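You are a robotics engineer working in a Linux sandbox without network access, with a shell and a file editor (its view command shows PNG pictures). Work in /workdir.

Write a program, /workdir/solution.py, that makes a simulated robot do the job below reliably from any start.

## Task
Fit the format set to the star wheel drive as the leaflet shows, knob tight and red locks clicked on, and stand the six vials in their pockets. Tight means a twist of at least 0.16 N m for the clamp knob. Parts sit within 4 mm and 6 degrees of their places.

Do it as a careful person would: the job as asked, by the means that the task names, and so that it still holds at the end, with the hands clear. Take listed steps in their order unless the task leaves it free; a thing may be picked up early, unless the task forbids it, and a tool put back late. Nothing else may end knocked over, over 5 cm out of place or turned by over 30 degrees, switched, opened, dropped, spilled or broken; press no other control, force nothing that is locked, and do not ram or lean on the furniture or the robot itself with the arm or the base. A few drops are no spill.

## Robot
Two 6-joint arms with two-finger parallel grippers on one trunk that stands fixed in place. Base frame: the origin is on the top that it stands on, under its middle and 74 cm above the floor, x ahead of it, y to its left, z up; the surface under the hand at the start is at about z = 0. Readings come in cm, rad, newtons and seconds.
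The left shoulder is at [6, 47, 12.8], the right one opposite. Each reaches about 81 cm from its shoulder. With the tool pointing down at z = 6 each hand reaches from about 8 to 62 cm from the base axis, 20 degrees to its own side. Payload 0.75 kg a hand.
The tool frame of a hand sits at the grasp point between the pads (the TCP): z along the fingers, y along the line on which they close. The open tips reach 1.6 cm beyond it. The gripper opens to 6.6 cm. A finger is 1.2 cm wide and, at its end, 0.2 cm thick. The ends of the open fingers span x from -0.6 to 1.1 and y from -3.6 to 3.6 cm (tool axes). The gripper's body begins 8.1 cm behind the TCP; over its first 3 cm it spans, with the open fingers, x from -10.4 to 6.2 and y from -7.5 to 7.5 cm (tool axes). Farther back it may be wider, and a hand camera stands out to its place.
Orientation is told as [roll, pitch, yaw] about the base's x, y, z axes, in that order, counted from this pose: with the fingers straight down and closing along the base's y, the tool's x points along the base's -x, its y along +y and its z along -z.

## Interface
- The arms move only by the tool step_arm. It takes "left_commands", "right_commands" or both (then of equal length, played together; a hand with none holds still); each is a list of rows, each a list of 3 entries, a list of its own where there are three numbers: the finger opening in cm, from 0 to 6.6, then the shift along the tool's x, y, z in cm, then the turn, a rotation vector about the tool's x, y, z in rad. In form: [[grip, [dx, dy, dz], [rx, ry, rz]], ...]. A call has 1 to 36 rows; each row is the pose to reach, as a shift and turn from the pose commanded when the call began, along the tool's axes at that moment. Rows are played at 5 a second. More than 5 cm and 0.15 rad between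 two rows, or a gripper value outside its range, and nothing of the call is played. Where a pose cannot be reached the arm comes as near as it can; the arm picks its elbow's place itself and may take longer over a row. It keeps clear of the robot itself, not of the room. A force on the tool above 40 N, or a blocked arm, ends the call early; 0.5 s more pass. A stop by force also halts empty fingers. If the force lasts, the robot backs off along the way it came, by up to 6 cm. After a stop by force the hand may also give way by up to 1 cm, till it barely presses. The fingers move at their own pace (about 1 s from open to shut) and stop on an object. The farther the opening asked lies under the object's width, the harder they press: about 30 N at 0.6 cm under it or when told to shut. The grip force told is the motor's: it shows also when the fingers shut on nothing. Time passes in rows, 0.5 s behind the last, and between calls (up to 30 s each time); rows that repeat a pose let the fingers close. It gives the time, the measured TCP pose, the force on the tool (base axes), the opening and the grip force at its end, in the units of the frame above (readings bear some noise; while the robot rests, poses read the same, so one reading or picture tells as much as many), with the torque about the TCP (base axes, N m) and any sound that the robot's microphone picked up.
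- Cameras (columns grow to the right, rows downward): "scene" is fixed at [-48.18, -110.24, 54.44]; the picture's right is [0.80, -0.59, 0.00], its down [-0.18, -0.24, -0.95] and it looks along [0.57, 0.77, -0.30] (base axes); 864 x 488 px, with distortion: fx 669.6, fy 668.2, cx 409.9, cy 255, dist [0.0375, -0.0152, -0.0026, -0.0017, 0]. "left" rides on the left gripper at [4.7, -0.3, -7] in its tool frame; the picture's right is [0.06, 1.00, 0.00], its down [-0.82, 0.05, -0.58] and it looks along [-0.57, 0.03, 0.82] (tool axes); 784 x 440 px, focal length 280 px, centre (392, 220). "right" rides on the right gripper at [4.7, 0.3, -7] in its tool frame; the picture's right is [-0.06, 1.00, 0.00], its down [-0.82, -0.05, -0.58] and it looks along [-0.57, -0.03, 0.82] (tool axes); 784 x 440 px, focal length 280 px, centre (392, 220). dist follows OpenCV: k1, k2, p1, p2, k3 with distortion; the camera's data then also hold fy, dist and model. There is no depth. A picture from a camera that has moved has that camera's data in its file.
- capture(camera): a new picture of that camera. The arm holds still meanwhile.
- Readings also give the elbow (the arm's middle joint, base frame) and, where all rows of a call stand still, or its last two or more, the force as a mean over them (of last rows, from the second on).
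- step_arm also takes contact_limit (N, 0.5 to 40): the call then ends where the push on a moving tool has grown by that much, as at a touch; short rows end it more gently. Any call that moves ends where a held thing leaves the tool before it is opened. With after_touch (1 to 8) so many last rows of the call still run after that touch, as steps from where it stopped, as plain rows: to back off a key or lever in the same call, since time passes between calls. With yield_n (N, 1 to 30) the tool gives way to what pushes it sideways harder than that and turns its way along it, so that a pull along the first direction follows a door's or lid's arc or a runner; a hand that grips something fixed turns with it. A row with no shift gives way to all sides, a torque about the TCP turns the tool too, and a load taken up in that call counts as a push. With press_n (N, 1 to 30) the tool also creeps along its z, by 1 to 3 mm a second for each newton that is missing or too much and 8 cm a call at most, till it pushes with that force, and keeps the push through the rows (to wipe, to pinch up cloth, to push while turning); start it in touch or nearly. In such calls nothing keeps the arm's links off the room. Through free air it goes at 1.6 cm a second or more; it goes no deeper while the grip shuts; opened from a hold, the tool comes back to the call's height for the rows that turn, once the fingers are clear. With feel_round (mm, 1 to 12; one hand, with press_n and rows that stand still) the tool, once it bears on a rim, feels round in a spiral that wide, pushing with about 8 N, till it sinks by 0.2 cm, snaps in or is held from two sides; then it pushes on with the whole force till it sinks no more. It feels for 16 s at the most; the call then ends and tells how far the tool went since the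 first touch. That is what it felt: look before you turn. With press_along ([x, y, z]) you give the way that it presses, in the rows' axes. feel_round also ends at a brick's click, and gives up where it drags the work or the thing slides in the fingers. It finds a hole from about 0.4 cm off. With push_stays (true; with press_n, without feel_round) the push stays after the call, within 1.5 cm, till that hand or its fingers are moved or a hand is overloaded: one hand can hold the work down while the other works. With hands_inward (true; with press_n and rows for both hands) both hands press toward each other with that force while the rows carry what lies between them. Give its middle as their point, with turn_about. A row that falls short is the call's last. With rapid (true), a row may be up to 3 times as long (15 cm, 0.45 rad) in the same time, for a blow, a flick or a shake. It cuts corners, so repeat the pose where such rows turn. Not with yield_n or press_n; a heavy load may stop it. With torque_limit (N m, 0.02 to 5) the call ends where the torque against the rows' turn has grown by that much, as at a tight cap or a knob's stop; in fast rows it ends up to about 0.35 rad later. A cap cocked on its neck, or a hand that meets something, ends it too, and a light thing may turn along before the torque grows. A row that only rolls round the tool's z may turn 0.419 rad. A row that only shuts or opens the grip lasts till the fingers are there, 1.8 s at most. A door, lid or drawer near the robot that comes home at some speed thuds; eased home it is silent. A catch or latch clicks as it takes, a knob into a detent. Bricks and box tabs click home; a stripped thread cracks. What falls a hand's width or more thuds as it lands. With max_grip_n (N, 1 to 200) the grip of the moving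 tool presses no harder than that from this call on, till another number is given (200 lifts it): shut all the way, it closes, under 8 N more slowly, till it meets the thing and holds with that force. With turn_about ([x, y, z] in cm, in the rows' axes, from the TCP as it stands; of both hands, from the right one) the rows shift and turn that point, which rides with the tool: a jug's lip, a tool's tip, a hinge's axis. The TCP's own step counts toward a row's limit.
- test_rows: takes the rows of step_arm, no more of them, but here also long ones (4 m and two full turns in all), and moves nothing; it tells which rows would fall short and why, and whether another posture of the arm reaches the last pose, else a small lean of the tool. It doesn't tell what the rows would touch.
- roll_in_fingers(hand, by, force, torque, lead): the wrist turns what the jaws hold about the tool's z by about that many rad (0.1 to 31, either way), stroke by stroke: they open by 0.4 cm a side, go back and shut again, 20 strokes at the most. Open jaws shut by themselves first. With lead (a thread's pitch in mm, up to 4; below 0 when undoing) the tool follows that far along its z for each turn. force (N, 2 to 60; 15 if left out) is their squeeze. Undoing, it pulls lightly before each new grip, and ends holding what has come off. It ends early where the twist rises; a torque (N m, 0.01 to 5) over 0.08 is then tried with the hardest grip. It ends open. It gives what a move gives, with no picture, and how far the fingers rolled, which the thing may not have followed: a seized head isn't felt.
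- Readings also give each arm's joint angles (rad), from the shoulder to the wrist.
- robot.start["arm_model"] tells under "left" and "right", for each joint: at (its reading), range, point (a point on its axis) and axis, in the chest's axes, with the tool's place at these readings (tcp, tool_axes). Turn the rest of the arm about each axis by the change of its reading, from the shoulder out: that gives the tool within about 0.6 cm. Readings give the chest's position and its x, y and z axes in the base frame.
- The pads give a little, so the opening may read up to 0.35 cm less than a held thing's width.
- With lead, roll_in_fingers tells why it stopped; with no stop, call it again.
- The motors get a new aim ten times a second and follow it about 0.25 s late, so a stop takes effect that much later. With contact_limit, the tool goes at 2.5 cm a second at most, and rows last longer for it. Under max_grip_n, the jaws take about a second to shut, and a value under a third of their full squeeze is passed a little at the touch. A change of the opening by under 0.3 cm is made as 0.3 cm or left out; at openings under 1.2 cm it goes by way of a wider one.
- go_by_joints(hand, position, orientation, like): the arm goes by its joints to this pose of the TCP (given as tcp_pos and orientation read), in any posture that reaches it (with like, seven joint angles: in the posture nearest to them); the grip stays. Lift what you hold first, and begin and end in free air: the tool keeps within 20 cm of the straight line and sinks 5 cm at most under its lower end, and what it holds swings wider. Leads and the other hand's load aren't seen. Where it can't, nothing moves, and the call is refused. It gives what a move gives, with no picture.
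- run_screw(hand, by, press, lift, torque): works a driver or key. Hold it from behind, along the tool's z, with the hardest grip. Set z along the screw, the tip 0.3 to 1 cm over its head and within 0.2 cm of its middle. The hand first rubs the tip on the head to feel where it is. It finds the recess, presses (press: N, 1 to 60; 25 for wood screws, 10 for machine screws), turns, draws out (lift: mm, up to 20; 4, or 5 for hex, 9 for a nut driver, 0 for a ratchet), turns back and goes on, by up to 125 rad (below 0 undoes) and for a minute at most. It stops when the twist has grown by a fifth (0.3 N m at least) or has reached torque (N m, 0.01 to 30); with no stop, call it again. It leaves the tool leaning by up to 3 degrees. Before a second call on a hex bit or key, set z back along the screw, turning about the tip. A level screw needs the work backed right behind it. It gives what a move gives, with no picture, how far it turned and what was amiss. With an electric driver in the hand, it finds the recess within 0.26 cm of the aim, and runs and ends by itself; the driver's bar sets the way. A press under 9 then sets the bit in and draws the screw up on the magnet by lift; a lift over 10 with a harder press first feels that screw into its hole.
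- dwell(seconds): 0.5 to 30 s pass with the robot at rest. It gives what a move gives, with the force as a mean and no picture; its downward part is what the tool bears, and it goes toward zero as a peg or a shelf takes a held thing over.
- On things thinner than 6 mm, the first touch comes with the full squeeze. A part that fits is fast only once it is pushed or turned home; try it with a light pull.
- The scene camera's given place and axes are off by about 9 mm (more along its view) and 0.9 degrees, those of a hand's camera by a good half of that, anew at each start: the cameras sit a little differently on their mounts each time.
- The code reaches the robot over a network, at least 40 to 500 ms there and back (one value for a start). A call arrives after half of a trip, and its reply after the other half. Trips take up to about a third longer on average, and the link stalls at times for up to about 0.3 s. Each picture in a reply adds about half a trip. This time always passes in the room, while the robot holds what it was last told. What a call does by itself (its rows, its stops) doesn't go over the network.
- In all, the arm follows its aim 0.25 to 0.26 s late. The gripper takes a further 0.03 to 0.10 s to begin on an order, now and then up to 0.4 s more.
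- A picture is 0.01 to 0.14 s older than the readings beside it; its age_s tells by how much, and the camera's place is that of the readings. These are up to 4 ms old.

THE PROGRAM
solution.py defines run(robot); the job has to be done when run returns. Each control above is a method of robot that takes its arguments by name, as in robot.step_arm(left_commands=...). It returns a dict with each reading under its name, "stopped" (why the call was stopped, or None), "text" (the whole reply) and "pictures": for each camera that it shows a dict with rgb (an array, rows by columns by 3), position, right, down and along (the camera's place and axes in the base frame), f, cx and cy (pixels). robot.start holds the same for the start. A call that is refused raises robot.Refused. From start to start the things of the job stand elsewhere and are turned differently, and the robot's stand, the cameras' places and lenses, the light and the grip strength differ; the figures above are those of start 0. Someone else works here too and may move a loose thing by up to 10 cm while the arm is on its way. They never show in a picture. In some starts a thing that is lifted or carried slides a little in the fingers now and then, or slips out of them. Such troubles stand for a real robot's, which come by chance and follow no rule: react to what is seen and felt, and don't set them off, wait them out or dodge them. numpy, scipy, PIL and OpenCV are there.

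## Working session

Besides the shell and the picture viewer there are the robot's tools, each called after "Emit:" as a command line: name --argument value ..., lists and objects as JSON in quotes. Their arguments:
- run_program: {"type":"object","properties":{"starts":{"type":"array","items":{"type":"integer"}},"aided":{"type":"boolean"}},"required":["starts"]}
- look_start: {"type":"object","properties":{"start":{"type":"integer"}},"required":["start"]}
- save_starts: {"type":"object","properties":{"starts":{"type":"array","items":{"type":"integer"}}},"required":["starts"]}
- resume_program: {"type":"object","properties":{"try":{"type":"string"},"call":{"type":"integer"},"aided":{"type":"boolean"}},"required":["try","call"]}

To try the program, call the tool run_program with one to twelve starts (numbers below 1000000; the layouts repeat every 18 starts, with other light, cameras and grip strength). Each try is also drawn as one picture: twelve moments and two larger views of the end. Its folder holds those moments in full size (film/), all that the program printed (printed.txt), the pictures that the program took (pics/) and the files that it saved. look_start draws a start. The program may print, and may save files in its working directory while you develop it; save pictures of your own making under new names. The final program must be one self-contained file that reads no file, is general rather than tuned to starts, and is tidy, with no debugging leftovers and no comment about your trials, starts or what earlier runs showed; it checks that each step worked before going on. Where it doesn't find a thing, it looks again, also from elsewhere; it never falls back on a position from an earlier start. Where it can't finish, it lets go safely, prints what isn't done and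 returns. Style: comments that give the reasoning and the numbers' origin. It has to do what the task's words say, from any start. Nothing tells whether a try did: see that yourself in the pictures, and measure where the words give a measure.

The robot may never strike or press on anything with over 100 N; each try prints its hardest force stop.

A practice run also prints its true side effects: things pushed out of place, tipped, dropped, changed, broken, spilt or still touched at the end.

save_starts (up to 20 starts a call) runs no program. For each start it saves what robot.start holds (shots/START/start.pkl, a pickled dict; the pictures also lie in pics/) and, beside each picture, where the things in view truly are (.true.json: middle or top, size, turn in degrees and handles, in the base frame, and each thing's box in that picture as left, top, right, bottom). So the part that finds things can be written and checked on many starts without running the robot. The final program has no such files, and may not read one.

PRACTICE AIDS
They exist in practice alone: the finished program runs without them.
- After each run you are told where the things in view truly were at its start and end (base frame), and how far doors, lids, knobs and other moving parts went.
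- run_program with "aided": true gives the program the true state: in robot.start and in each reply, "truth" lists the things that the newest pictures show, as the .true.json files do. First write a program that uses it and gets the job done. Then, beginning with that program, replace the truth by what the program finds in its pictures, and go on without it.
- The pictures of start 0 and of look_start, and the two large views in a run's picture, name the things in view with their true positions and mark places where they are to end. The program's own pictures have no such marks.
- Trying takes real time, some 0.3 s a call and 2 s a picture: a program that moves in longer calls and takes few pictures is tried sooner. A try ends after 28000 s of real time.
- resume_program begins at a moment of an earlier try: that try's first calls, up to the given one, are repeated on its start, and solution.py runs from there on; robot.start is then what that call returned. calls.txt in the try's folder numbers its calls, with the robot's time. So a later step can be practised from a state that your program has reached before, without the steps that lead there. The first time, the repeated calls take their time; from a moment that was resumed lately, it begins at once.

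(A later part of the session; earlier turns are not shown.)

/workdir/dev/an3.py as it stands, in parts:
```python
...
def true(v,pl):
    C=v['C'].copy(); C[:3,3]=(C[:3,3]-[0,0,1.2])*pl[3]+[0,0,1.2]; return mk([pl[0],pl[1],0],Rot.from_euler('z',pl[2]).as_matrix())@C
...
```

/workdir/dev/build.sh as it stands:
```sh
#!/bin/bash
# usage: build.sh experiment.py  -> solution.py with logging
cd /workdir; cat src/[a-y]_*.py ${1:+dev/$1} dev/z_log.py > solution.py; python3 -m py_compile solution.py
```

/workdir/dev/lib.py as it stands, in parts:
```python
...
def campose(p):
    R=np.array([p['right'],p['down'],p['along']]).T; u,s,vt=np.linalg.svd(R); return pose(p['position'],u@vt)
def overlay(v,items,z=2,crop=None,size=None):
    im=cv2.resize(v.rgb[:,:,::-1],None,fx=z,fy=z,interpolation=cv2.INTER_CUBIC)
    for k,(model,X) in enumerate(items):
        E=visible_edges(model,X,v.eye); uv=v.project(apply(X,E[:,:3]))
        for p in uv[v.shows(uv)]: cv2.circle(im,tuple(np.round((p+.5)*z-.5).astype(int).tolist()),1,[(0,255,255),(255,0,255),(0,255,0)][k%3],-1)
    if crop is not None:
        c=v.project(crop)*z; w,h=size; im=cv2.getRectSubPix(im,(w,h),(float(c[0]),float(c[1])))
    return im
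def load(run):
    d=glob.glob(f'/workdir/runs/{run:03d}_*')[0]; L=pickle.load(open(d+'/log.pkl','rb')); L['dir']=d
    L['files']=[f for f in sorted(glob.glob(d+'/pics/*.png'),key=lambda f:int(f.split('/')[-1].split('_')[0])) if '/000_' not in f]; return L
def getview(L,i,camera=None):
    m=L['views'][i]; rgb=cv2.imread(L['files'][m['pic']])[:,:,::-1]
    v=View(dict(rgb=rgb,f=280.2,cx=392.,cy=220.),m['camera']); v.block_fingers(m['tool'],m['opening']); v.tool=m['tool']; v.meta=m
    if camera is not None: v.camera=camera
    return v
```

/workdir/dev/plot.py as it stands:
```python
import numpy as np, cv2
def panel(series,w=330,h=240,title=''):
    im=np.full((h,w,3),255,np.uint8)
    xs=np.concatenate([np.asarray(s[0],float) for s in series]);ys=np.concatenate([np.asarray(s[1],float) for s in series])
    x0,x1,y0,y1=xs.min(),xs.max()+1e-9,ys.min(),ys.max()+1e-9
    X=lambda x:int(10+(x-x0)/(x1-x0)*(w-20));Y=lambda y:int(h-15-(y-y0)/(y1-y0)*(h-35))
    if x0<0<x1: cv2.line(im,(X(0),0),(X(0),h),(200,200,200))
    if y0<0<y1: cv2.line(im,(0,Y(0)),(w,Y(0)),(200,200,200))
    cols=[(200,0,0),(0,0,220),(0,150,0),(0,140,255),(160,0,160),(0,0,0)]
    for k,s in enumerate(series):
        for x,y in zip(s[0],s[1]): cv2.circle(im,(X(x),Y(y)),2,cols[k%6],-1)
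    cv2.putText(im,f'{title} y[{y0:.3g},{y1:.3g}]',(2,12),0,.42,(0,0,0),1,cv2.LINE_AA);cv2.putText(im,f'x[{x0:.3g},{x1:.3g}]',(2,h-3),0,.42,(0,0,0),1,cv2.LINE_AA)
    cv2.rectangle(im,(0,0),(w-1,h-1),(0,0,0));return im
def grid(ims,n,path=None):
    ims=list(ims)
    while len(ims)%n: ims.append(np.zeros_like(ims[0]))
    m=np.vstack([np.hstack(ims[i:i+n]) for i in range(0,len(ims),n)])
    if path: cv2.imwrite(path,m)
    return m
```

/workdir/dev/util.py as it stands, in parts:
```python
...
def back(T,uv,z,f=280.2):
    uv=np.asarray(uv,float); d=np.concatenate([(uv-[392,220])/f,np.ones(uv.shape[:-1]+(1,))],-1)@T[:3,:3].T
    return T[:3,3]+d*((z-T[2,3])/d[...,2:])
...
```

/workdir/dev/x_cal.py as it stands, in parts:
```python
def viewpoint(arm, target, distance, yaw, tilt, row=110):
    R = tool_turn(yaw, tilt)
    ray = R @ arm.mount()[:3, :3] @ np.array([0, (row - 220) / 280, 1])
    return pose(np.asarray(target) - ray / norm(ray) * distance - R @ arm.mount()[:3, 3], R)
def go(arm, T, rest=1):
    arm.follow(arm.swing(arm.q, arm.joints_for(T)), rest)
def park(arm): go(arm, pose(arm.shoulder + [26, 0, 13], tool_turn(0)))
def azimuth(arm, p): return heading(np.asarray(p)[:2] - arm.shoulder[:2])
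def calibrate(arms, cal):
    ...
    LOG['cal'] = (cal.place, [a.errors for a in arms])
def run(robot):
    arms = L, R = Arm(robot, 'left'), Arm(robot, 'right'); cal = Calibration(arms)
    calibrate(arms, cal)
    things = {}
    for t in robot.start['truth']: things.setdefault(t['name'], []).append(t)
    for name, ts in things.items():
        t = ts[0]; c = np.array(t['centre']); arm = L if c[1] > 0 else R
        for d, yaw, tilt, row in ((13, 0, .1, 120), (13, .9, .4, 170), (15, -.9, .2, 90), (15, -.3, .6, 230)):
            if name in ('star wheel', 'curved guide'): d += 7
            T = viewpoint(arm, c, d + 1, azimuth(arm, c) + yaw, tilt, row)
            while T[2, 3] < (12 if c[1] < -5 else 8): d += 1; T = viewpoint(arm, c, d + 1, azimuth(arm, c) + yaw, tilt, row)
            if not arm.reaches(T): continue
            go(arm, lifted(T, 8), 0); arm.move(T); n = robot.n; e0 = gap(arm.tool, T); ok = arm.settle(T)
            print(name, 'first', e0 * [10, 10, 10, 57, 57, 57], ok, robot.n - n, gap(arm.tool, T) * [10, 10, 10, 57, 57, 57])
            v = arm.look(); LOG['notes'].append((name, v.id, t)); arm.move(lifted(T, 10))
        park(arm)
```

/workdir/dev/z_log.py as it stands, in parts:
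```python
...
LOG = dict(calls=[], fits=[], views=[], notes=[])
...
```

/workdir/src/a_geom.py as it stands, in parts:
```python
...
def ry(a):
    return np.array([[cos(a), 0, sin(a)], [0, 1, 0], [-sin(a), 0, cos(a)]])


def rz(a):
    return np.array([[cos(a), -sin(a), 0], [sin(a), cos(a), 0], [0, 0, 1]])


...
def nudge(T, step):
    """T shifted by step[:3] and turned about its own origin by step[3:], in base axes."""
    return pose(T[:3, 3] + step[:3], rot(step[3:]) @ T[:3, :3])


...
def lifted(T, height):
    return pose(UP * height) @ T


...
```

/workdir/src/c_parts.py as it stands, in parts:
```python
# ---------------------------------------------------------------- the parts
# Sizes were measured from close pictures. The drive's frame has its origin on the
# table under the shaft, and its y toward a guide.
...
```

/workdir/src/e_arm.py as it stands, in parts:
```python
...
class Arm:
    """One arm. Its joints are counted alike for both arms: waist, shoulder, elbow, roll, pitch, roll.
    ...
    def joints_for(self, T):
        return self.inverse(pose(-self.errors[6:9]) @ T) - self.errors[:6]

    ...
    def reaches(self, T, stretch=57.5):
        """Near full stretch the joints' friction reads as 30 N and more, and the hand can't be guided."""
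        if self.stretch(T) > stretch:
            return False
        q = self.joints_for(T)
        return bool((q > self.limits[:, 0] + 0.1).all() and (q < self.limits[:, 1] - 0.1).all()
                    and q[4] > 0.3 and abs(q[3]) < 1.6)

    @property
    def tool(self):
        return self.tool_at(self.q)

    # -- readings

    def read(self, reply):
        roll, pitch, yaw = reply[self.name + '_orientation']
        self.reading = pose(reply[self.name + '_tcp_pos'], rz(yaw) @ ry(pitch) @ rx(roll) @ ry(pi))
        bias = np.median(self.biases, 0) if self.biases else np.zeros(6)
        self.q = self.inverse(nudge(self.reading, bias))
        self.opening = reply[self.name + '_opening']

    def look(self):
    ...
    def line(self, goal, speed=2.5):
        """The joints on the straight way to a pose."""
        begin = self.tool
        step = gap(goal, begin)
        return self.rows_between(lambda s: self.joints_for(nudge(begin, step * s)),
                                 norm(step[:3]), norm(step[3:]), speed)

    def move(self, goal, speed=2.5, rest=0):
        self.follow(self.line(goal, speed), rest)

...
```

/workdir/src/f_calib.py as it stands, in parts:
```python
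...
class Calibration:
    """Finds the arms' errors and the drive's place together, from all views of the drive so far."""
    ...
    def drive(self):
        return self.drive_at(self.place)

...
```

View /workdir/shots/2/pics/000_scene.png

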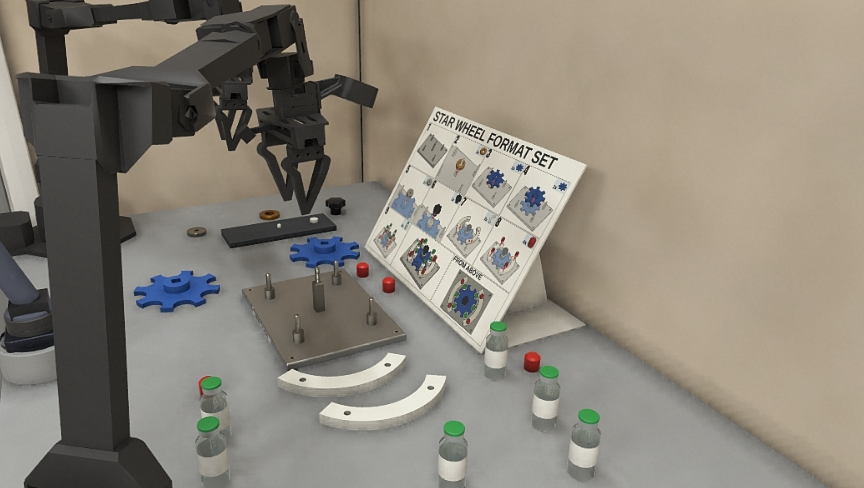

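```bash
cd /workdir/dev; cat > an5.py <<'EOF'
from lib import *
L=load(6)
for i,(name,k,r) in enumerate(L['calls']):
    if i<47 or name!='step_arm': continue
    h='left' if 'left_commands' in k else 'right'
    print(i+1,h,len(k[h+'_commands']),np.array(r[h+'_tcp_pos']),np.array(r[h+'_joint angles'])[[0,1,3,4,5,6]],np.array(r[h+'_elbow']),np.array(r[h+'_ft_force']))
print(L['calls'][-1][2]['text'])
print(L['calls'][-8][2]['text'])
print(L['start']['arm_model']['left'])
EOF
python3 an5.py
```

```text
48 left 2 [43.9  42.09  8.29] [ 0.14   0.099  1.957 -0.026  0.946  0.058] [14.79 45.81 42.11] [-3.1 -0.8  0.1]
49 left 2 [43.69 42.11  8.27] [ 0.14   0.099  1.957 -0.024  0.956  0.061] [14.79 45.81 42.11] [-8.9  1.7 -1.4]
50 left 2 [43.77 42.15  8.23] [ 0.14   0.101  1.957 -0.028  0.955  0.054] [14.9  45.79 42.  ] [-10.8   1.1   0.6]
51 left 2 [43.64 42.17  7.91] [ 0.14   0.101  1.969 -0.03   0.941  0.065] [14.92 45.8  42.1 ] [12.9 -2.2 -1.1]
53 left 6 [43.87 42.08 18.3 ] [ 0.14  -0.009  1.74  -0.023  1.267  0.051] [11.59 46.22 42.89] [ 1.9  0.  -7.3]
54 left 12 [38.7  36.43 16.89] [ 0.546 -0.136  1.99  -0.445  1.175  1.501] [ 7.49 46.12 43.3 ] [10.7 -6.   2. ]
55 left 4 [38.7  36.25  9.  ] [ 0.541 -0.033  2.159 -0.504  0.913  1.632] [10.19 44.5  43.  ] [ 0.4 -2.6  5.3]
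56 left 2 [38.81 36.19  8.87] [ 0.541 -0.026  2.155 -0.504  0.911  1.625] [10.39 44.31 42.89] [-8.6  4.3 -0.4]
57 left 2 [38.78 36.22  8.84] [ 0.541 -0.024  2.155 -0.504  0.913  1.628] [10.51 44.32 42.9 ] [-5.4  2.2 -1.2]
58 left 2 [38.77 36.23  8.84] [ 0.541 -0.024  2.154 -0.504  0.915  1.63 ] [10.51 44.32 42.9 ] [-1.6  0.   1.3]
59 left 2 [38.62 36.32  8.75] [ 0.541 -0.021  2.152 -0.499  0.925  1.63 ] [10.61 44.3  42.91] [-5.4  3.3 -0.7]
60 left 2 [38.71 36.22  8.64] [ 0.541 -0.024  2.162 -0.506  0.904  1.63 ] [10.48 44.3  42.9 ] [ 8.6 -5.3 -1.6]
61 left 2 [38.82 36.23  9.03] [ 0.541 -0.026  2.149 -0.503  0.923  1.625] [10.41 44.3  42.9 ] [ 0.9  1.2 -7.6]
62 left 2 [38.66 36.21  8.81] [ 0.541 -0.028  2.155 -0.497  0.915  1.627] [10.4  44.39 43.01] [ 9.6 -7.1 -1.7]
64 left 6 [38.75 36.46 18.97] [ 0.543 -0.161  1.943 -0.431  1.225  1.459] [ 6.91 46.41 43.42] [ 2.   0.8 -6.4]
65 left 18 [43.23 40.87 17.17] [ 0.131 -0.019  1.792  0.065  1.222 -0.593] [11.4  46.29 42.88] [-9.9  0.5 -1.5]
66 left 4 [44.11 41.79 16.67] [ 0.065  0.003  1.785  0.147  1.203 -0.963] [12.1  46.6  42.79] [-10.8  -0.3  -2.4]
67 left 4 [44.12 41.87  8.76] [ 0.059  0.094  1.955  0.178  0.951 -1.025] [14.8 46.5 42.1] [ 1.3 -1.6  5.2]
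68 left 2 [44.19 41.85  8.65] [ 0.061  0.096  1.957  0.175  0.942 -1.021] [14.8 46.5 42.1] [2.4 1.6 5.9]
70 left 6 [44.24 41.78 18.63] [ 0.065  0.     1.724  0.145  1.272 -0.96 ] [11.99 46.61 42.79] [ 1.2  0.6 -7.2]
71 left 18 [19.17 52.34 15.95] [-1.274 -0.901  2.59   0.585  1.524 -1.7  ] [ 0.21 28.1  36.11] [5.2 6.5 2.2]
72 left 5 [19.03 52.44  9.62] [-1.253 -0.826  2.773  0.592  1.286 -1.824] [ 0.4  29.91 37.51] [-4.5 -3.7  8.1]
73 left 3 [19.07 52.4   9.59] [-1.248 -0.826  2.775  0.592  1.283 -1.824] [ 0.3  29.89 37.49] [-4.8 -3.5  7.1]
74 left 3 [19.07 52.39  9.57] [-1.248 -0.826  2.775  0.592  1.283 -1.824] [ 0.3  29.89 37.49] [-4.8 -2.3  6.1]
75 left 3 [19.09 52.37  9.56] [-1.248 -0.824  2.775  0.592  1.283 -1.824] [ 0.3  29.89 37.49] [-4.5 -3.5  5.7]
76 left 3 [19.09 52.36  9.55] [-1.248 -0.824  2.777  0.592  1.283 -1.824] [ 0.3  29.89 37.49] [-5.  -3.3  5.3]
77 left 3 [19.09 52.35  9.53] [-1.248 -0.824  2.777  0.592  1.283 -1.824] [ 0.3  29.99 37.49] [-3.4 -3.5  5.1]
78 left 3 [19.09 52.34  9.52] [-1.248 -0.824  2.777  0.592  1.283 -1.824] [ 0.29 29.99 37.62] [-3.6 -3.8  6. ]
79 left 3 [19.09 52.33  9.51] [-1.248 -0.824  2.777  0.592  1.283 -1.824] [ 0.29 29.99 37.62] [-3.5 -3.6  4.5]
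81 left 5 [19.27 52.55 17.96] [-1.241 -0.909  2.519  0.569  1.56  -1.63 ] [-0.5 28.1 35.9] [ 2.9  2.8 -6.5]
82 left 14 [32.65 47.13 25.77] [ 0.019 -0.323  1.806 -0.031  1.627  0.065] [ 2.1  47.1  43.09] [-9.4  0.4 -8.2]
83 left 6 [27.86 38.82 16.  ] [ 0.384 -0.487  2.271 -0.033  1.22   0.063] [-2.11 50.3  42.1 ] [ 9.1 -3.1  2.9]
84 left 4 [27.82 38.77  8.48] [ 0.379 -0.386  2.463 -0.026  0.922  0.058] [ 0.61 49.11 42.78] [ 0.8 -0.8  6.5]
85 left 2 [27.84 38.74  8.08] [ 0.379 -0.375  2.471 -0.026  0.902  0.058] [ 0.9  49.   42.91] [-0.4 -1.5  6.6]
87 left 6 [27.9  38.83 18.12] [ 0.375 -0.497  2.206 -0.021  1.297  0.044] [-2.42 50.3  42.  ] [ 1.4 -1.8 -7. ]
88 left 12 [23.09 35.86 16.93] [ 0.909 -0.559  2.32  -0.347  1.36   1.41 ] [-0.7  55.61 41.41] [ 1.9  2.6 -1.9]
time_s: 146.2
left_tcp_pos: [23.09, 35.86, 16.93]
left_orientation: [0.045, -0.338, 0.424]
left_ft_force: [1.9, 2.6, -1.9]
left_ft_torque: [-0.12, 0.01, -0.08]
left_opening: 6.6
left_grip_force: 0.1
left_joint angles: [0.909, -0.559, 0.0, 2.32, -0.347, 1.36, 1.41]
left_elbow: [-0.7, 55.61, 41.41]
right_tcp_pos: [31.66, -46.6, 26.1]
right_orientation: [0.077, -0.016, -0.035]
right_ft_force: [1.4, 0.6, 0.8]
right_ft_torque: [-0.03, 0.16, -0.06]
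right_opening: 6.6
right_grip_force: 0.0
right_joint angles: [-0.045, -0.344, 0.0, 1.817, 0.079, 1.655, -0.003]
right_elbow: [1.49, -46.8, 43.11]
left joints allow a turn about the tool's z of: [4.538, -1.571]
the left upper arm leant on something, up to 72 N
chest position: [-0.02, -0.01, 12.8]
chest axes: [[1.0, -0.0001, 0.0], [0.0001, 1.0, 0.0002], [0.0, -0.0002, 1.0]]
hardest press of base, trunk or arm so far: 71 N
stops so far: 1
stopped in row 11 (left hand): the arm was blocked (upper arm on something outside); the commanded pose is now the measured one
time_s: 133.6
left_tcp_pos: [19.27, 52.55, 17.96]
left_orientation: [0.004, -0.569, -0.375]
left_ft_force: [2.9, 2.8, -6.5]
left_ft_torque: [0.25, -0.18, 0.17]
left_opening: 6.6
left_grip_force: 0.1
left_joint angles: [-1.241, -0.909, 0.0, 2.519, 0.569, 1.56, -1.63]
left_elbow: [-0.5, 28.1, 35.9]
right_tcp_pos: [31.68, -46.61, 26.07]
right_orientation: [0.077, -0.014, -0.035]
right_ft_force: [2.8, -0.2, 0.4]
right_ft_torque: [-0.01, -0.01, -0.01]
right_opening: 6.6
right_grip_force: 0.0
right_joint angles: [-0.045, -0.344, 0.0, 1.817, 0.079, 1.655, -0.003]
right_elbow: [1.49, -46.8, 43.11]
left joints allow a turn about the tool's z of: [1.396, -4.538]
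chest position: [-0.02, -0.01, 12.8]
chest axes: [[1.0, 0.0, 0.0], [0.0, 1.0, 0.0], [0.0, 0.0, 1.0]]
{'at': [0.87616, 0.13753, 0.0, 1.32959, 0.00227, 1.68564, 0.87493], 'range': [[-3.05433, 3.05433], [-1.81514, 1.22173], [0.0, 0.0], [0.03491, 3.10669], [-3.05433, 3.05433], [-1.8326, 2.19911], [-3.05433, 3.05433]], 'point': [[6.0, 47.0, -4.8], [6.0, 47.0, 0.0], [6.0, 47.0, 0.0], [12.41, 39.31, 28.9], [25.14, 24.02, 30.97], [31.51, 16.38, 32.01], [31.42, 16.46, 21.54]], 'axis': [[0.0, 0.0, -1.0], [0.7683, 0.6401, 0.0], [0.0, 0.0, 0.0], [0.7683, 0.6401, 0.0], [-0.6367, 0.7642, -0.1036], [0.7684, 0.6399, -0.0022], [0.0088, -0.0071, 0.9999]], 'slides': [False, False, False, False, False, False, False], 'tcp': [31.34, 16.52, 12.04], 'tool_axes': [[-1.0, 0.0007, 0.008], [0.0007, 1.0, 0.0071], [-0.008, 0.0071, -0.9999]]}
```

```bash
cd /workdir/dev; cat > an6.py <<'EOF'
from lib import *
ims=[]
for s in (2,0,3,10):
    S=pickle.load(open(f'/workdir/shots/{s}/start.pkl','rb')); p=S['pictures']['scene']
    T=json.load(open(f'/workdir/shots/{s}/pics/000_scene.true.json'))
    if s==2: print({k:v for k,v in p.items() if k!='rgb'}); print(T if isinstance(T,list) else T.keys()) if 0 else None
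    th=T if isinstance(T,list) else T['things']
    P=np.array([t['centre'] for t in th],float); B=np.array([t['box'] for t in th],float); uv=(B[:,:2]+B[:,2:])/2
    small=np.array([t['name'] not in('curved guide',) for t in th])
    C=campose(p); K=np.array([[p['f'],0,p['cx']],[0,p['fy'],p['cy']],[0,0,1]]); D=np.array(p['dist'])
    from scipy.optimize import least_squares
    def proj(x,P):
        Ci=inv(nudge(C,x)); return cv2.projectPoints(P,cv2.Rodrigues(Ci[:3,:3])[0],Ci[:3,3],K,D)[0][:,0]
    x=least_squares(lambda x:np.r_[(proj(x,P[small])-uv[small]).ravel(),x/np.r_[[1]*3,[.015]*3]],np.zeros(6),loss='soft_l1').x
    print(s,x,p['position'])
    xs=np.arange(-30,90,.2); ys=np.arange(90,-70,-.2)
    G=np.array([[a,b,0] for b in ys for a in xs]); m=proj(x,G).reshape(len(ys),len(xs),2).astype(np.float32)
    im=cv2.remap(p['rgb'][:,:,::-1],m[...,0],m[...,1],cv2.INTER_LINEAR)
    for a in range(-20,90,20): cv2.line(im,(int((a+30)*5),0),(int((a+30)*5),800),(0,200,255),1); cv2.putText(im,str(a),(int((a+30)*5),790),0,.6,(0,0,255),2)
    for b in range(-60,90,10): cv2.line(im,(0,int((90-b)*5)),(600,int((90-b)*5)),(0,200,255),1); cv2.putText(im,str(b),(0,int((90-b)*5)),0,.6,(0,0,255),2)
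    ims.append(cv2.resize(im,None,fx=.7,fy=.7,interpolation=cv2.INTER_AREA))
grid(ims,4,'/workdir/viz/room.png')
EOF
python3 an6.py
```

```text
{'position': array([  9.01, -89.64,  51.63]), 'right': array([ 0.895, -0.446,  0.   ]), 'down': array([-0.191, -0.384, -0.903]), 'along': array([ 0.403,  0.808, -0.429]), 'f': 647.6, 'cx': 409.9, 'cy': 255.0, 'fy': 646.2, 'dist': array([ 0.037, -0.015, -0.003, -0.002,  0.   ]), 'model': 'radial', 'age_s': 0.122}
2 [ 0.461 -0.225 -0.056  0.01  -0.019 -0.01 ] [  9.01 -89.64  51.63]
0 [-0.831 -0.125  0.282  0.001 -0.016 -0.006] [ -48.18 -110.24   54.44]
3 [-0.092 -0.943 -0.88  -0.006 -0.006  0.007] [  7.21 -90.64  49.73]
10 [-0.374  0.965 -1.265  0.006  0.022 -0.007] [ 11.26 -86.67  36.17]
```

View /workdir/viz/room.png

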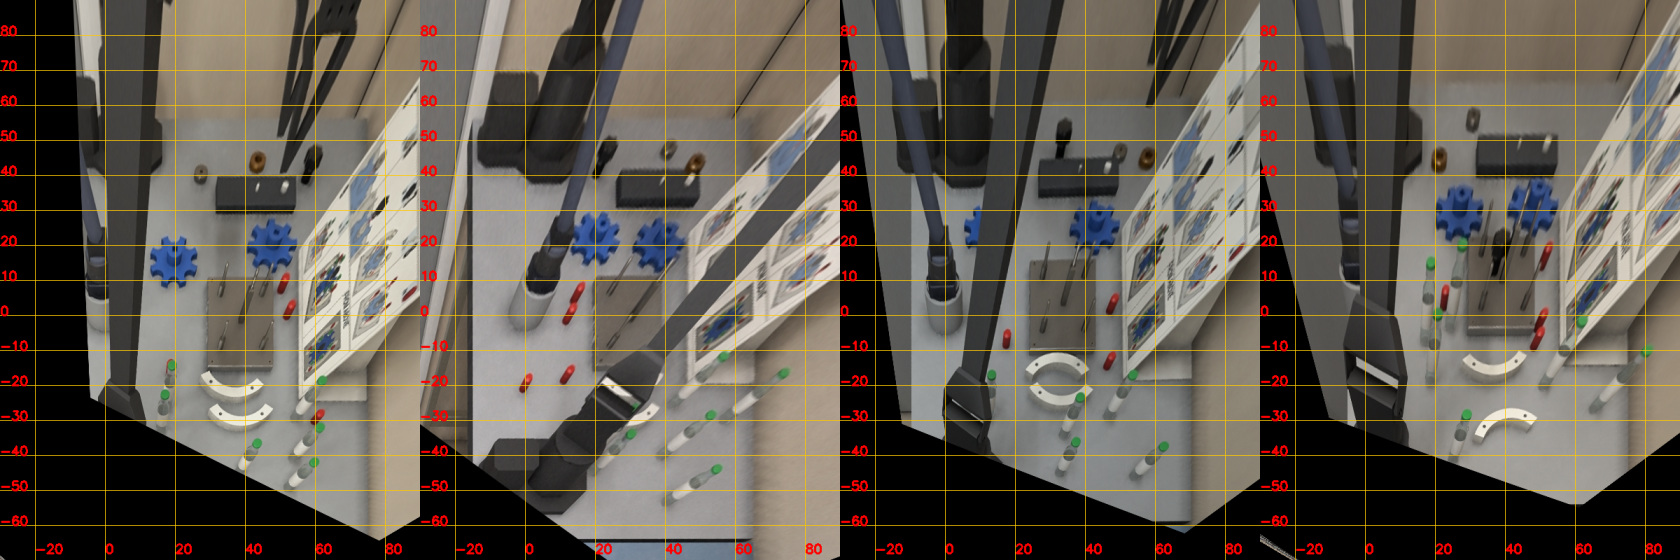

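```bash
cd /workdir/dev; cat > an7.py <<'EOF'
from lib import *
L=load(6); ims=[]
for name,i,t in L['notes']:
    v=getview(L,i); ims.append(overlay(v,[],z=3,crop=np.array(t['centre']),size=(400,400)))
grid(ims,5,'/workdir/viz/a.png')
EOF
python3 an7.py
```

```text
(no output)
```

View /workdir/viz/a.png

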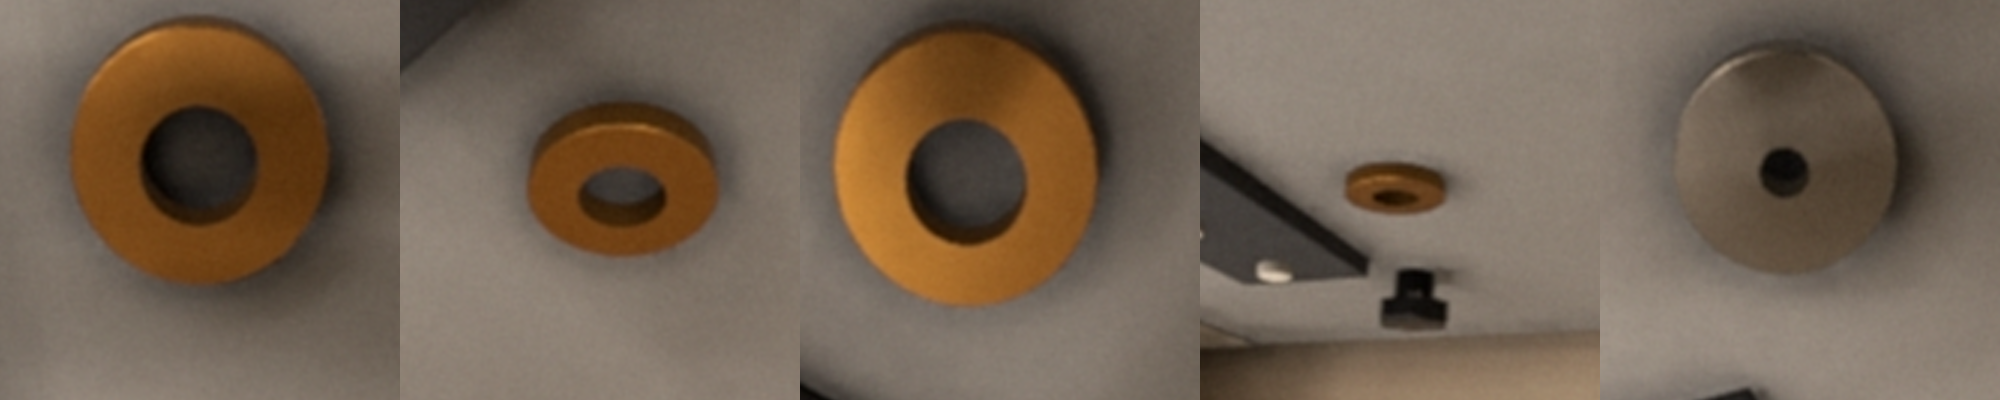

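```bash
cd /workdir
python3 - <<'EOF'
s=open('/workdir/src/e_arm.py').read()
s=s.replace("""        q = self.joints_for(T)
        return bool((q > self.limits[:, 0] + 0.1).all() and (q < self.limits[:, 1] - 0.1).all()
                    and q[4] > 0.3 and abs(q[3]) < 1.6)
""","""        q = self.joints_for(T)
        return bool((q > self.limits[:, 0] + 0.1).all() and (q < self.limits[:, 1] - 0.1).all()
                    and q[4] > 0.3 and abs(q[3]) < 1.6 and self.elbow_is_clear(q))

    def elbow_is_clear(self, q):
        \"\"\"A folded arm leans back. On the left a wall stands beside the table, so there the block at the
        top of the upper arm (10 cm wide, 5 deep) stays within 13 cm of the shoulder.\"\"\"
        corners = np.array([[-2.5, 5, 32.5], [-2.5, -5, 32.5]]) @ (rz(q[0]) @ ry(q[1])).T
        return self.side < 0 or corners[:, 1].max() < 13
""")
open('/workdir/src/e_arm.py','w').write(s)
s=open('/workdir/dev/x_cal.py').read()
i=s.index('def run(robot):')
open('/workdir/dev/x_base.py','w').write(s[:i])
open('/workdir/dev/x_geo.py','w').write(s[:i]+'''def run(robot):
    arms = L, R = Arm(robot, 'left'), Arm(robot, 'right'); cal = Calibration(arms)
    calibrate(arms, cal)
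    things = {}
    for t in robot.start['truth']: things.setdefault(t['name'], []).append(t)
    for name, ts in things.items():
        def free(t):
            c = np.array(t['centre']); arm = L if c[1] > 0 else R
            return abs(norm(c[:2] - arm.shoulder[:2]) - 36) + 10 * (c[0] > 48)
        t = min(ts, key=free); c = np.array(t['centre']); arm = L if c[1] > 0 else R
        print(name, c)
        for d, yaw, tilt, row in ((12, 0, .0, 70), (12, .7, .1, 170), (13, -.7, .2, 90), (13, -.2, .35, 200), (13, .3, .45, 150), (14, -.4, 0, 40)):
            if name in ('star wheel', 'curved guide'): d += 6
            T = viewpoint(arm, c, d, azimuth(arm, c) + yaw, tilt, row)
            while T[2, 3] < (12 if c[1] < -5 else 8): d += .5; T = viewpoint(arm, c, d, azimuth(arm, c) + yaw, tilt, row)
            if not (arm.reaches(T) and arm.reaches(lifted(T, 6))): continue
            go(arm, lifted(T, 6), 0); arm.move(T, rest=1)
            v = arm.look(); LOG['notes'].append((name, v.id, t)); arm.move(lifted(T, 8))
        park(arm)
''')
EOF
cd dev; ./build.sh x_geo.py; python3 - <<'EOF'
import json
for s in (2,8,12,10):
    T=json.load(open(f'/workdir/shots/{s}/pics/000_scene.true.json')); th=T if isinstance(T,list) else T['things']
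    print(s,[(t['name'].split()[-1],t['centre'][:2]) for t in th])
print(th[0],th[3])
EOF
```

```text
2 [('ring', [43.2, 42.1]), ('washer', [27.2, 38.7]), ('wheel', [19.5, 14.0]), ('wheel', [47.2, 18.5]), ('guide', [35.3, -22.2]), ('guide', [38.0, -30.2]), ('vial', [17.7, -25.7]), ('vial', [52.1, -49.2]), ('vial', [53.5, -40.8]), ('vial', [38.3, -44.6]), ('vial', [16.0, -32.8]), ('vial', [54.0, -29.5]), ('knob', [56.9, 37.9]), ('lock', [51.6, -0.7]), ('lock', [50.0, 6.7]), ('lock', [18.4, -16.8])]
8 [('ring', [46.2, 40.7]), ('washer', [39.3, 37.4]), ('wheel', [12.5, 15.1]), ('wheel', [42.2, 23.5]), ('guide', [33.0, -18.7]), ('guide', [36.9, -25.9]), ('vial', [29.8, -33.4]), ('vial', [36.0, -38.0]), ('vial', [7.9, -18.3]), ('vial', [33.0, -47.1]), ('vial', [59.2, -27.6]), ('vial', [44.9, -40.6]), ('knob', [19.2, 36.5]), ('lock', [16.0, -11.5]), ('lock', [45.8, -7.6]), ('lock', [13.6, -6.2])]
12 [('ring', [35.5, 44.7]), ('washer', [17.4, 2.7]), ('wheel', [22.2, 22.6]), ('wheel', [47.2, 18.5]), ('guide', [39.4, -22.3]), ('guide', [38.8, -33.8]), ('vial', [52.7, -44.5]), ('vial', [38.0, -43.2]), ('vial', [14.4, -8.0]), ('vial', [64.3, -32.6]), ('vial', [20.1, -39.8]), ('vial', [51.2, -14.5]), ('knob', [30.0, 35.8]), ('lock', [26.3, 10.4]), ('lock', [22.3, -28.0]), ('lock', [23.9, -16.0])]
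10 [('ring', [21.0, 42.1]), ('washer', [30.5, 53.4]), ('wheel', [26.6, 26.9]), ('wheel', [47.2, 28.5]), ('guide', [38.6, -32.5]), ('guide', [36.0, -16.9]), ('vial', [25.0, -41.2]), ('vial', [24.1, -3.6]), ('vial', [17.1, -7.6]), ('vial', [50.6, -20.5]), ('vial', [65.0, -27.0]), ('vial', [18.6, -18.9]), ('knob', [35.7, 8.6]), ('lock', [48.8, -4.5]), ('lock', [22.4, 1.7]), ('lock', [50.0, 13.1])]
{'name': 'bronze thrust ring', 'centre': [21.0, 42.1, 0.4], 'size': [4.4, 4.4, 0.8], 'yaw': -12.0, 'tilt': 0, 'foot_top_z': [0.0, 0.8], 'box': [263, 244, 285, 253]} {'name': 'star wheel', 'centre': [47.2, 28.5, 1.1], 'size': [13.2, 13.2, 2.2], 'yaw': -110.0, 'tilt': 0, 'foot_top_z': [0.0, 2.2], 'box': [377, 241, 442, 262]}
```

Emit:
run_program --starts '[2,14]' --aided true

```text
start 2: the program ran to its end; ended at 318 s after 194 calls; force stops 0; side effects: none; picture: runs/007_start2/film.png
truly, at the start (base frame, cm): bronze thrust ring middle [43.2, 42.1, 0.4], turned -165.0 degrees; thick steel washer middle [27.2, 38.7, 0.4], turned -161.0 degrees; star wheel middle [19.5, 14.0, 1.1], turned -90.0 degrees; star wheel middle [47.2, 18.5, 1.1], turned -110.0 degrees; curved guide middle [35.3, -22.2, 0.7], turned -99.0 degrees; curved guide middle [38.0, -30.2, 0.7], turned -90.0 degrees; test vial middle [17.7, -25.7, 3.9], turned 82.0 degrees; test vial middle [52.1, -49.2, 3.9], turned -69.0 degrees; test vial middle [53.5, -40.8, 3.9], turned -94.0 degrees; test vial middle [38.3, -44.6, 3.9], turned -137.0 degrees; test vial middle [16.0, -32.8, 3.9], turned -154.0 degrees; test vial middle [54.0, -29.5, 3.9], turned -113.0 degrees; clamp knob middle [56.9, 37.9, 1.6], turned 157.0 degrees; quick lock middle [51.6, -0.7, 1.1], turned -47.0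 degrees; quick lock middle [50.0, 6.7, 1.1], turned -44.0 degrees; quick lock middle [18.4, -16.8, 1.1], turned 162.0 degrees
truly, at the end (base frame, cm): bronze thrust ring middle [43.2, 42.1, 0.4], turned -165.0 degrees; thick steel washer middle [27.2, 38.7, 0.4], turned -161.0 degrees; star wheel middle [19.5, 14.0, 1.1], turned -90.0 degrees; star wheel middle [47.2, 18.5, 1.1], turned -110.0 degrees; curved guide middle [35.3, -22.2, 0.7], turned -99.0 degrees; curved guide middle [38.0, -30.2, 0.7], turned -90.0 degrees; test vial middle [17.7, -25.7, 3.9], turned 82.0 degrees; test vial middle [52.1, -49.2, 3.9], turned -69.0 degrees; test vial middle [53.5, -40.8, 3.9], turned -94.0 degrees; test vial middle [38.3, -44.6, 3.9], turned -137.0 degrees; test vial middle [16.0, -32.8, 3.9], turned -154.0 degrees; test vial middle [54.0, -29.5, 3.9], turned -113.0 degrees; clamp knob middle [56.9, 37.9, 1.6], turned 157.0 degrees; quick lock middle [50.0, 6.7, 1.1], turned -44.0 degrees; quick lock middle [18.4, -16.8, 1.1], turned 162.0 degrees; quick lock middle [59.5, -30.5, 1.1], turned -149.0 degrees
left 0 q 0.71 337 None
left 1 q 0.70 287 [-0.42 -0.5  -0.08 -0.21  0.56 -0.25]
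left 2 q 0.65 283 [ 0.02 -0.08 -0.09  0.06  0.31  0.01]
left 3 q 0.74 290 [ 0.01 -0.07 -0.01 -0.08  0.12 -0.15]
left 4 q 0.73 288 [ 0.01  0.01  0.02  0.07  0.09 -0.1 ]
left 5 q 0.69 265 [ 0.01 -0.01 -0.02 -0.07 -0.16  0.03]
left 6 q 0.69 334 [-0.01  0.02 -0.02 -0.01  0.2   0.03]
left 7 q 0.72 318 [-0.04 -0.04  0.05  0.09  0.25  0.  ]
right 0 q 0.68 320 [-0.75  1.2  -0.06  2.29  2.59 -0.22]
right 1 q 0.67 294 [ 0.07  0.11  0.04  0.22  0.44 -0.09]
right 2 q 0.66 297 [ 0.02  0.06 -0.02 -0.06  0.17  0.08]
right 3 q 0.66 244 [-0.01  0.09  0.01 -0.05  0.02  0.01]
right 4 q 0.73 278 [-0.09  0.01  0.04 -0.16  0.43 -0.11]
right 5 q 0.63 270 [ 0.03  0.02 -0.02  0.22 -0.09  0.13]
right 6 q 0.64 325 [-0.01  0.03 -0.04  0.47  0.05  0.04]
right 7 q 0.71 288 [-0.02 -0.01  0.03 -0.1   0.14 -0.07]
[37.7  -4.03  0.01]
[ 4.67  4.68  6.    2.07  1.95  2.04  2.55  6.97  4.66  2.76  2.16  1.2  14.65  2.44  6.01  1.52  0.18  0.15  0.28  0.19  0.21  0.31  0.25  0.24  0.15  0.27  0.21  0.15  0.2   0.23  0.19  0.14]
[ 13.65   1.26   1.61 -25.16  39.74  62.87   0.1   -0.74   0.08   2.02  -1.85  -7.65  -7.59   0.42  -6.25]
[ 28.81   3.09   4.33 -67.99   0.17  -9.54  -0.1    0.74   0.42  -5.8   -2.2    3.87  -1.75  -3.34  -1.23]
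bronze thrust ring [43.2 42.1  0.4]
thick steel washer [27.2 38.7  0.4]
star wheel [19.5 14.   1.1]
curved guide [ 38.  -30.2   0.7]
test vial [ 38.3 -44.6   3.9]
clamp knob [56.9 37.9  1.6]
quick lock [ 18.4 -16.8   1.1]
real 175 s; cpu 9 calls 194 pics 52

start 14: the program ran to its end; ended at 348 s after 188 calls; force stops 0; side effects: none; picture: runs/007_start14/film.png
truly, at the start (base frame, cm): bronze thrust ring middle [40.5, 47.8, 0.4], turned 21.0 degrees; thick steel washer middle [32.0, 47.5, 0.4], turned -53.0 degrees; star wheel middle [14.7, 15.6, 1.1], turned -102.0 degrees; star wheel middle [42.2, 23.5, 1.1], turned -110.0 degrees; curved guide middle [36.3, -17.6, 0.7], turned -91.0 degrees; curved guide middle [33.0, -25.2, 0.7], turned -90.0 degrees; test vial middle [37.1, -46.2, 3.9], turned 68.0 degrees; test vial middle [58.4, -39.1, 3.9], turned 23.0 degrees; test vial middle [47.6, -25.4, 3.9], turned -154.0 degrees; test vial middle [23.3, -32.0, 3.9], turned 134.0 degrees; test vial middle [43.9, -32.9, 3.9], turned 24.0 degrees; test vial middle [60.2, -31.4, 3.9], turned 28.0 degrees; clamp knob middle [21.0, 35.3, 1.6], turned 162.0 degrees; quick lock middle [45.9, 11.1, 1.1], turned -146.0 degrees; quick lock middle [1.9, -7.3, 1.1], turned -64.0 degrees; quick lock middle [2.7, -25.7, 1.1], turned -143.0 degrees
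truly, at the end (base frame, cm): bronze thrust ring middle [40.5, 47.8, 0.4], turned 21.0 degrees; thick steel washer middle [32.0, 47.5, 0.4], turned -53.0 degrees; star wheel middle [14.7, 15.6, 1.1], turned -102.0 degrees; star wheel middle [42.2, 23.5, 1.1], turned -110.0 degrees; curved guide middle [36.3, -17.6, 0.7], turned -91.0 degrees; curved guide middle [33.0, -25.2, 0.7], turned -90.0 degrees; test vial middle [37.1, -46.2, 3.9], turned 68.0 degrees; test vial middle [58.4, -39.1, 3.9], turned 23.0 degrees; test vial middle [47.6, -25.4, 3.9], turned -154.0 degrees; test vial middle [23.3, -32.0, 3.9], turned 134.0 degrees; test vial middle [43.9, -32.9, 3.9], turned 24.0 degrees; test vial middle [60.2, -31.4, 3.9], turned 28.0 degrees; clamp knob middle [21.0, 35.3, 1.6], turned 162.0 degrees; quick lock middle [45.9, 11.1, 1.1], turned -146.0 degrees; quick lock middle [1.9, -7.3, 1.1], turned -64.0 degrees; quick lock middle [2.7, -25.7, 1.1], turned -143.0 degrees
left 0 q 0.78 295 None
left 1 q 0.80 288 [ 0.09 -0.    0.06 -0.18  0.01  0.13]
left 2 q 0.71 281 [ 0.08 -0.05 -0.04  0.18 -0.03  0.03]
left 3 q 0.72 280 [ 0.12 -0.03 -0.04 -0.1  -0.   -0.04]
left 4 q 0.77 289 [-0.01  0.08 -0.    0.06  0.2  -0.01]
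left 5 q 0.69 247 [ 0.02  0.01 -0.01  0.03 -0.05 -0.01]
left 6 q 0.68 311 [ 0.    0.01 -0.05  0.29  0.18 -0.01]
left 7 q 0.77 300 [ 0.   -0.01  0.03  0.09  0.   -0.01]
right 0 q 0.74 345 [ 1.11  1.44  0.63  2.17 -3.25 -2.91]
right 1 q 0.72 287 [ 0.07  0.    0.   -0.02 -0.05 -0.08]
right 2 q 0.72 304 [ 0.1   0.03  0.07 -0.25  0.13 -0.17]
right 3 q 0.75 284 [ 0.09  0.02 -0.03  0.03 -0.24 -0.02]
right 4 q 0.78 284 [ 0.03 -0.16 -0.07 -0.13  0.18 -0.04]
right 5 q 0.72 242 [-0.02  0.03  0.01 -0.05 -0.12  0.  ]
right 6 q 0.68 339 [ 0.01  0.01  0.01 -0.13 -0.06 -0.05]
right 7 q 0.70 324 [-0.03  0.02 -0.03  0.07 -0.12  0.03]
[32.26  1.03 -0.01]
[3.89 3.99 1.32 3.18 2.61 0.73 4.99 1.56 4.89 3.99 4.88 4.93 9.55 1.21 1.21 1.86 0.39 0.34 0.3  0.31 0.35 0.35 0.29 0.29 0.77 0.82 0.93 0.74 0.68 0.78 0.65 0.68]
[-21.4   -0.92   1.62  31.03  11.78  -1.3   -0.09   0.95  -0.28   1.86   5.16  -0.16  -1.39  -3.38   1.4 ]
[-15.53  -0.31  -7.97  37.61  61.44 -36.57   0.09  -0.95   0.15  -4.25   2.11   9.94   0.63  -0.25  -0.82]
bronze thrust ring [40.5 47.8  0.4]
thick steel washer [32.  47.5  0.4]
star wheel [14.7 15.6  1.1]
curved guide [ 33.  -25.2   0.7]
test vial [ 43.9 -32.9   3.9]
clamp knob [21.  35.3  1.6]
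quick lock [ 1.9 -7.3  1.1]
Traceback (most recent call last):
  File "solution.py", line 730, in run
    _run(r)
    ~~~~^^^
  File "solution.py", line 691, in run
    go(arm, lifted(T, 6), 0); arm.move(T, rest=1)
                              ~~~~~~~~^^^^^^^^^^^
  File "solution.py", line 528, in move
    self.follow(self.line(goal, speed), rest)
    ~~~~~~~~~~~^^^^^^^^^^^^^^^^^^^^^^^^^^^^^^
  File "solution.py", line 512, in follow
    raise Trouble(f'the {self.name} arm was held up ({reply["stopped"]})')
<run_path>.Trouble: the right arm was held up (None)

real 183 s; cpu 9 calls 188 pics 50
```

```bash
ls /workdir/runs
```

```text
002_start1
003_start0
004_start0
005_start0
006_start2
007_start14
007_start2
```

```bash
cd /workdir/dev; sed -i 's|def load(run):|def load(run,start="*"):|; s|{run:03d}_\*|{run:03d}_start{start}|' lib.py; cat > an7.py <<'EOF'
from lib import *
L=load(7,2); ims=[]; big=[]
for name,i,t in L['notes']:
    v=getview(L,i)
    if name in ('test vial','clamp knob','quick lock'): ims.append(overlay(v,[],z={'test vial':1.7,'clamp knob':2.6,'quick lock':4}[name],crop=np.array(t['centre']),size=(300,300)))
    if name in ('star wheel','curved guide'): big.append(overlay(v,[],z=1.8,crop=np.array(t['centre']),size=(600,400)))
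L=load(7,14)
for name,i,t in L['notes']:
    v=getview(L,i)
    if name in ('clamp knob',): ims.append(overlay(v,[],z=2.6,crop=np.array(t['centre']),size=(300,300)))
grid(ims,6,'/workdir/viz/a.png'); grid(big[0:2]+big[3:4]+big[6:8]+big[9:10],3,'/workdir/viz/b.png'); print(len(ims),len(big))
EOF
python3 an7.py
```

```text
17 10
```

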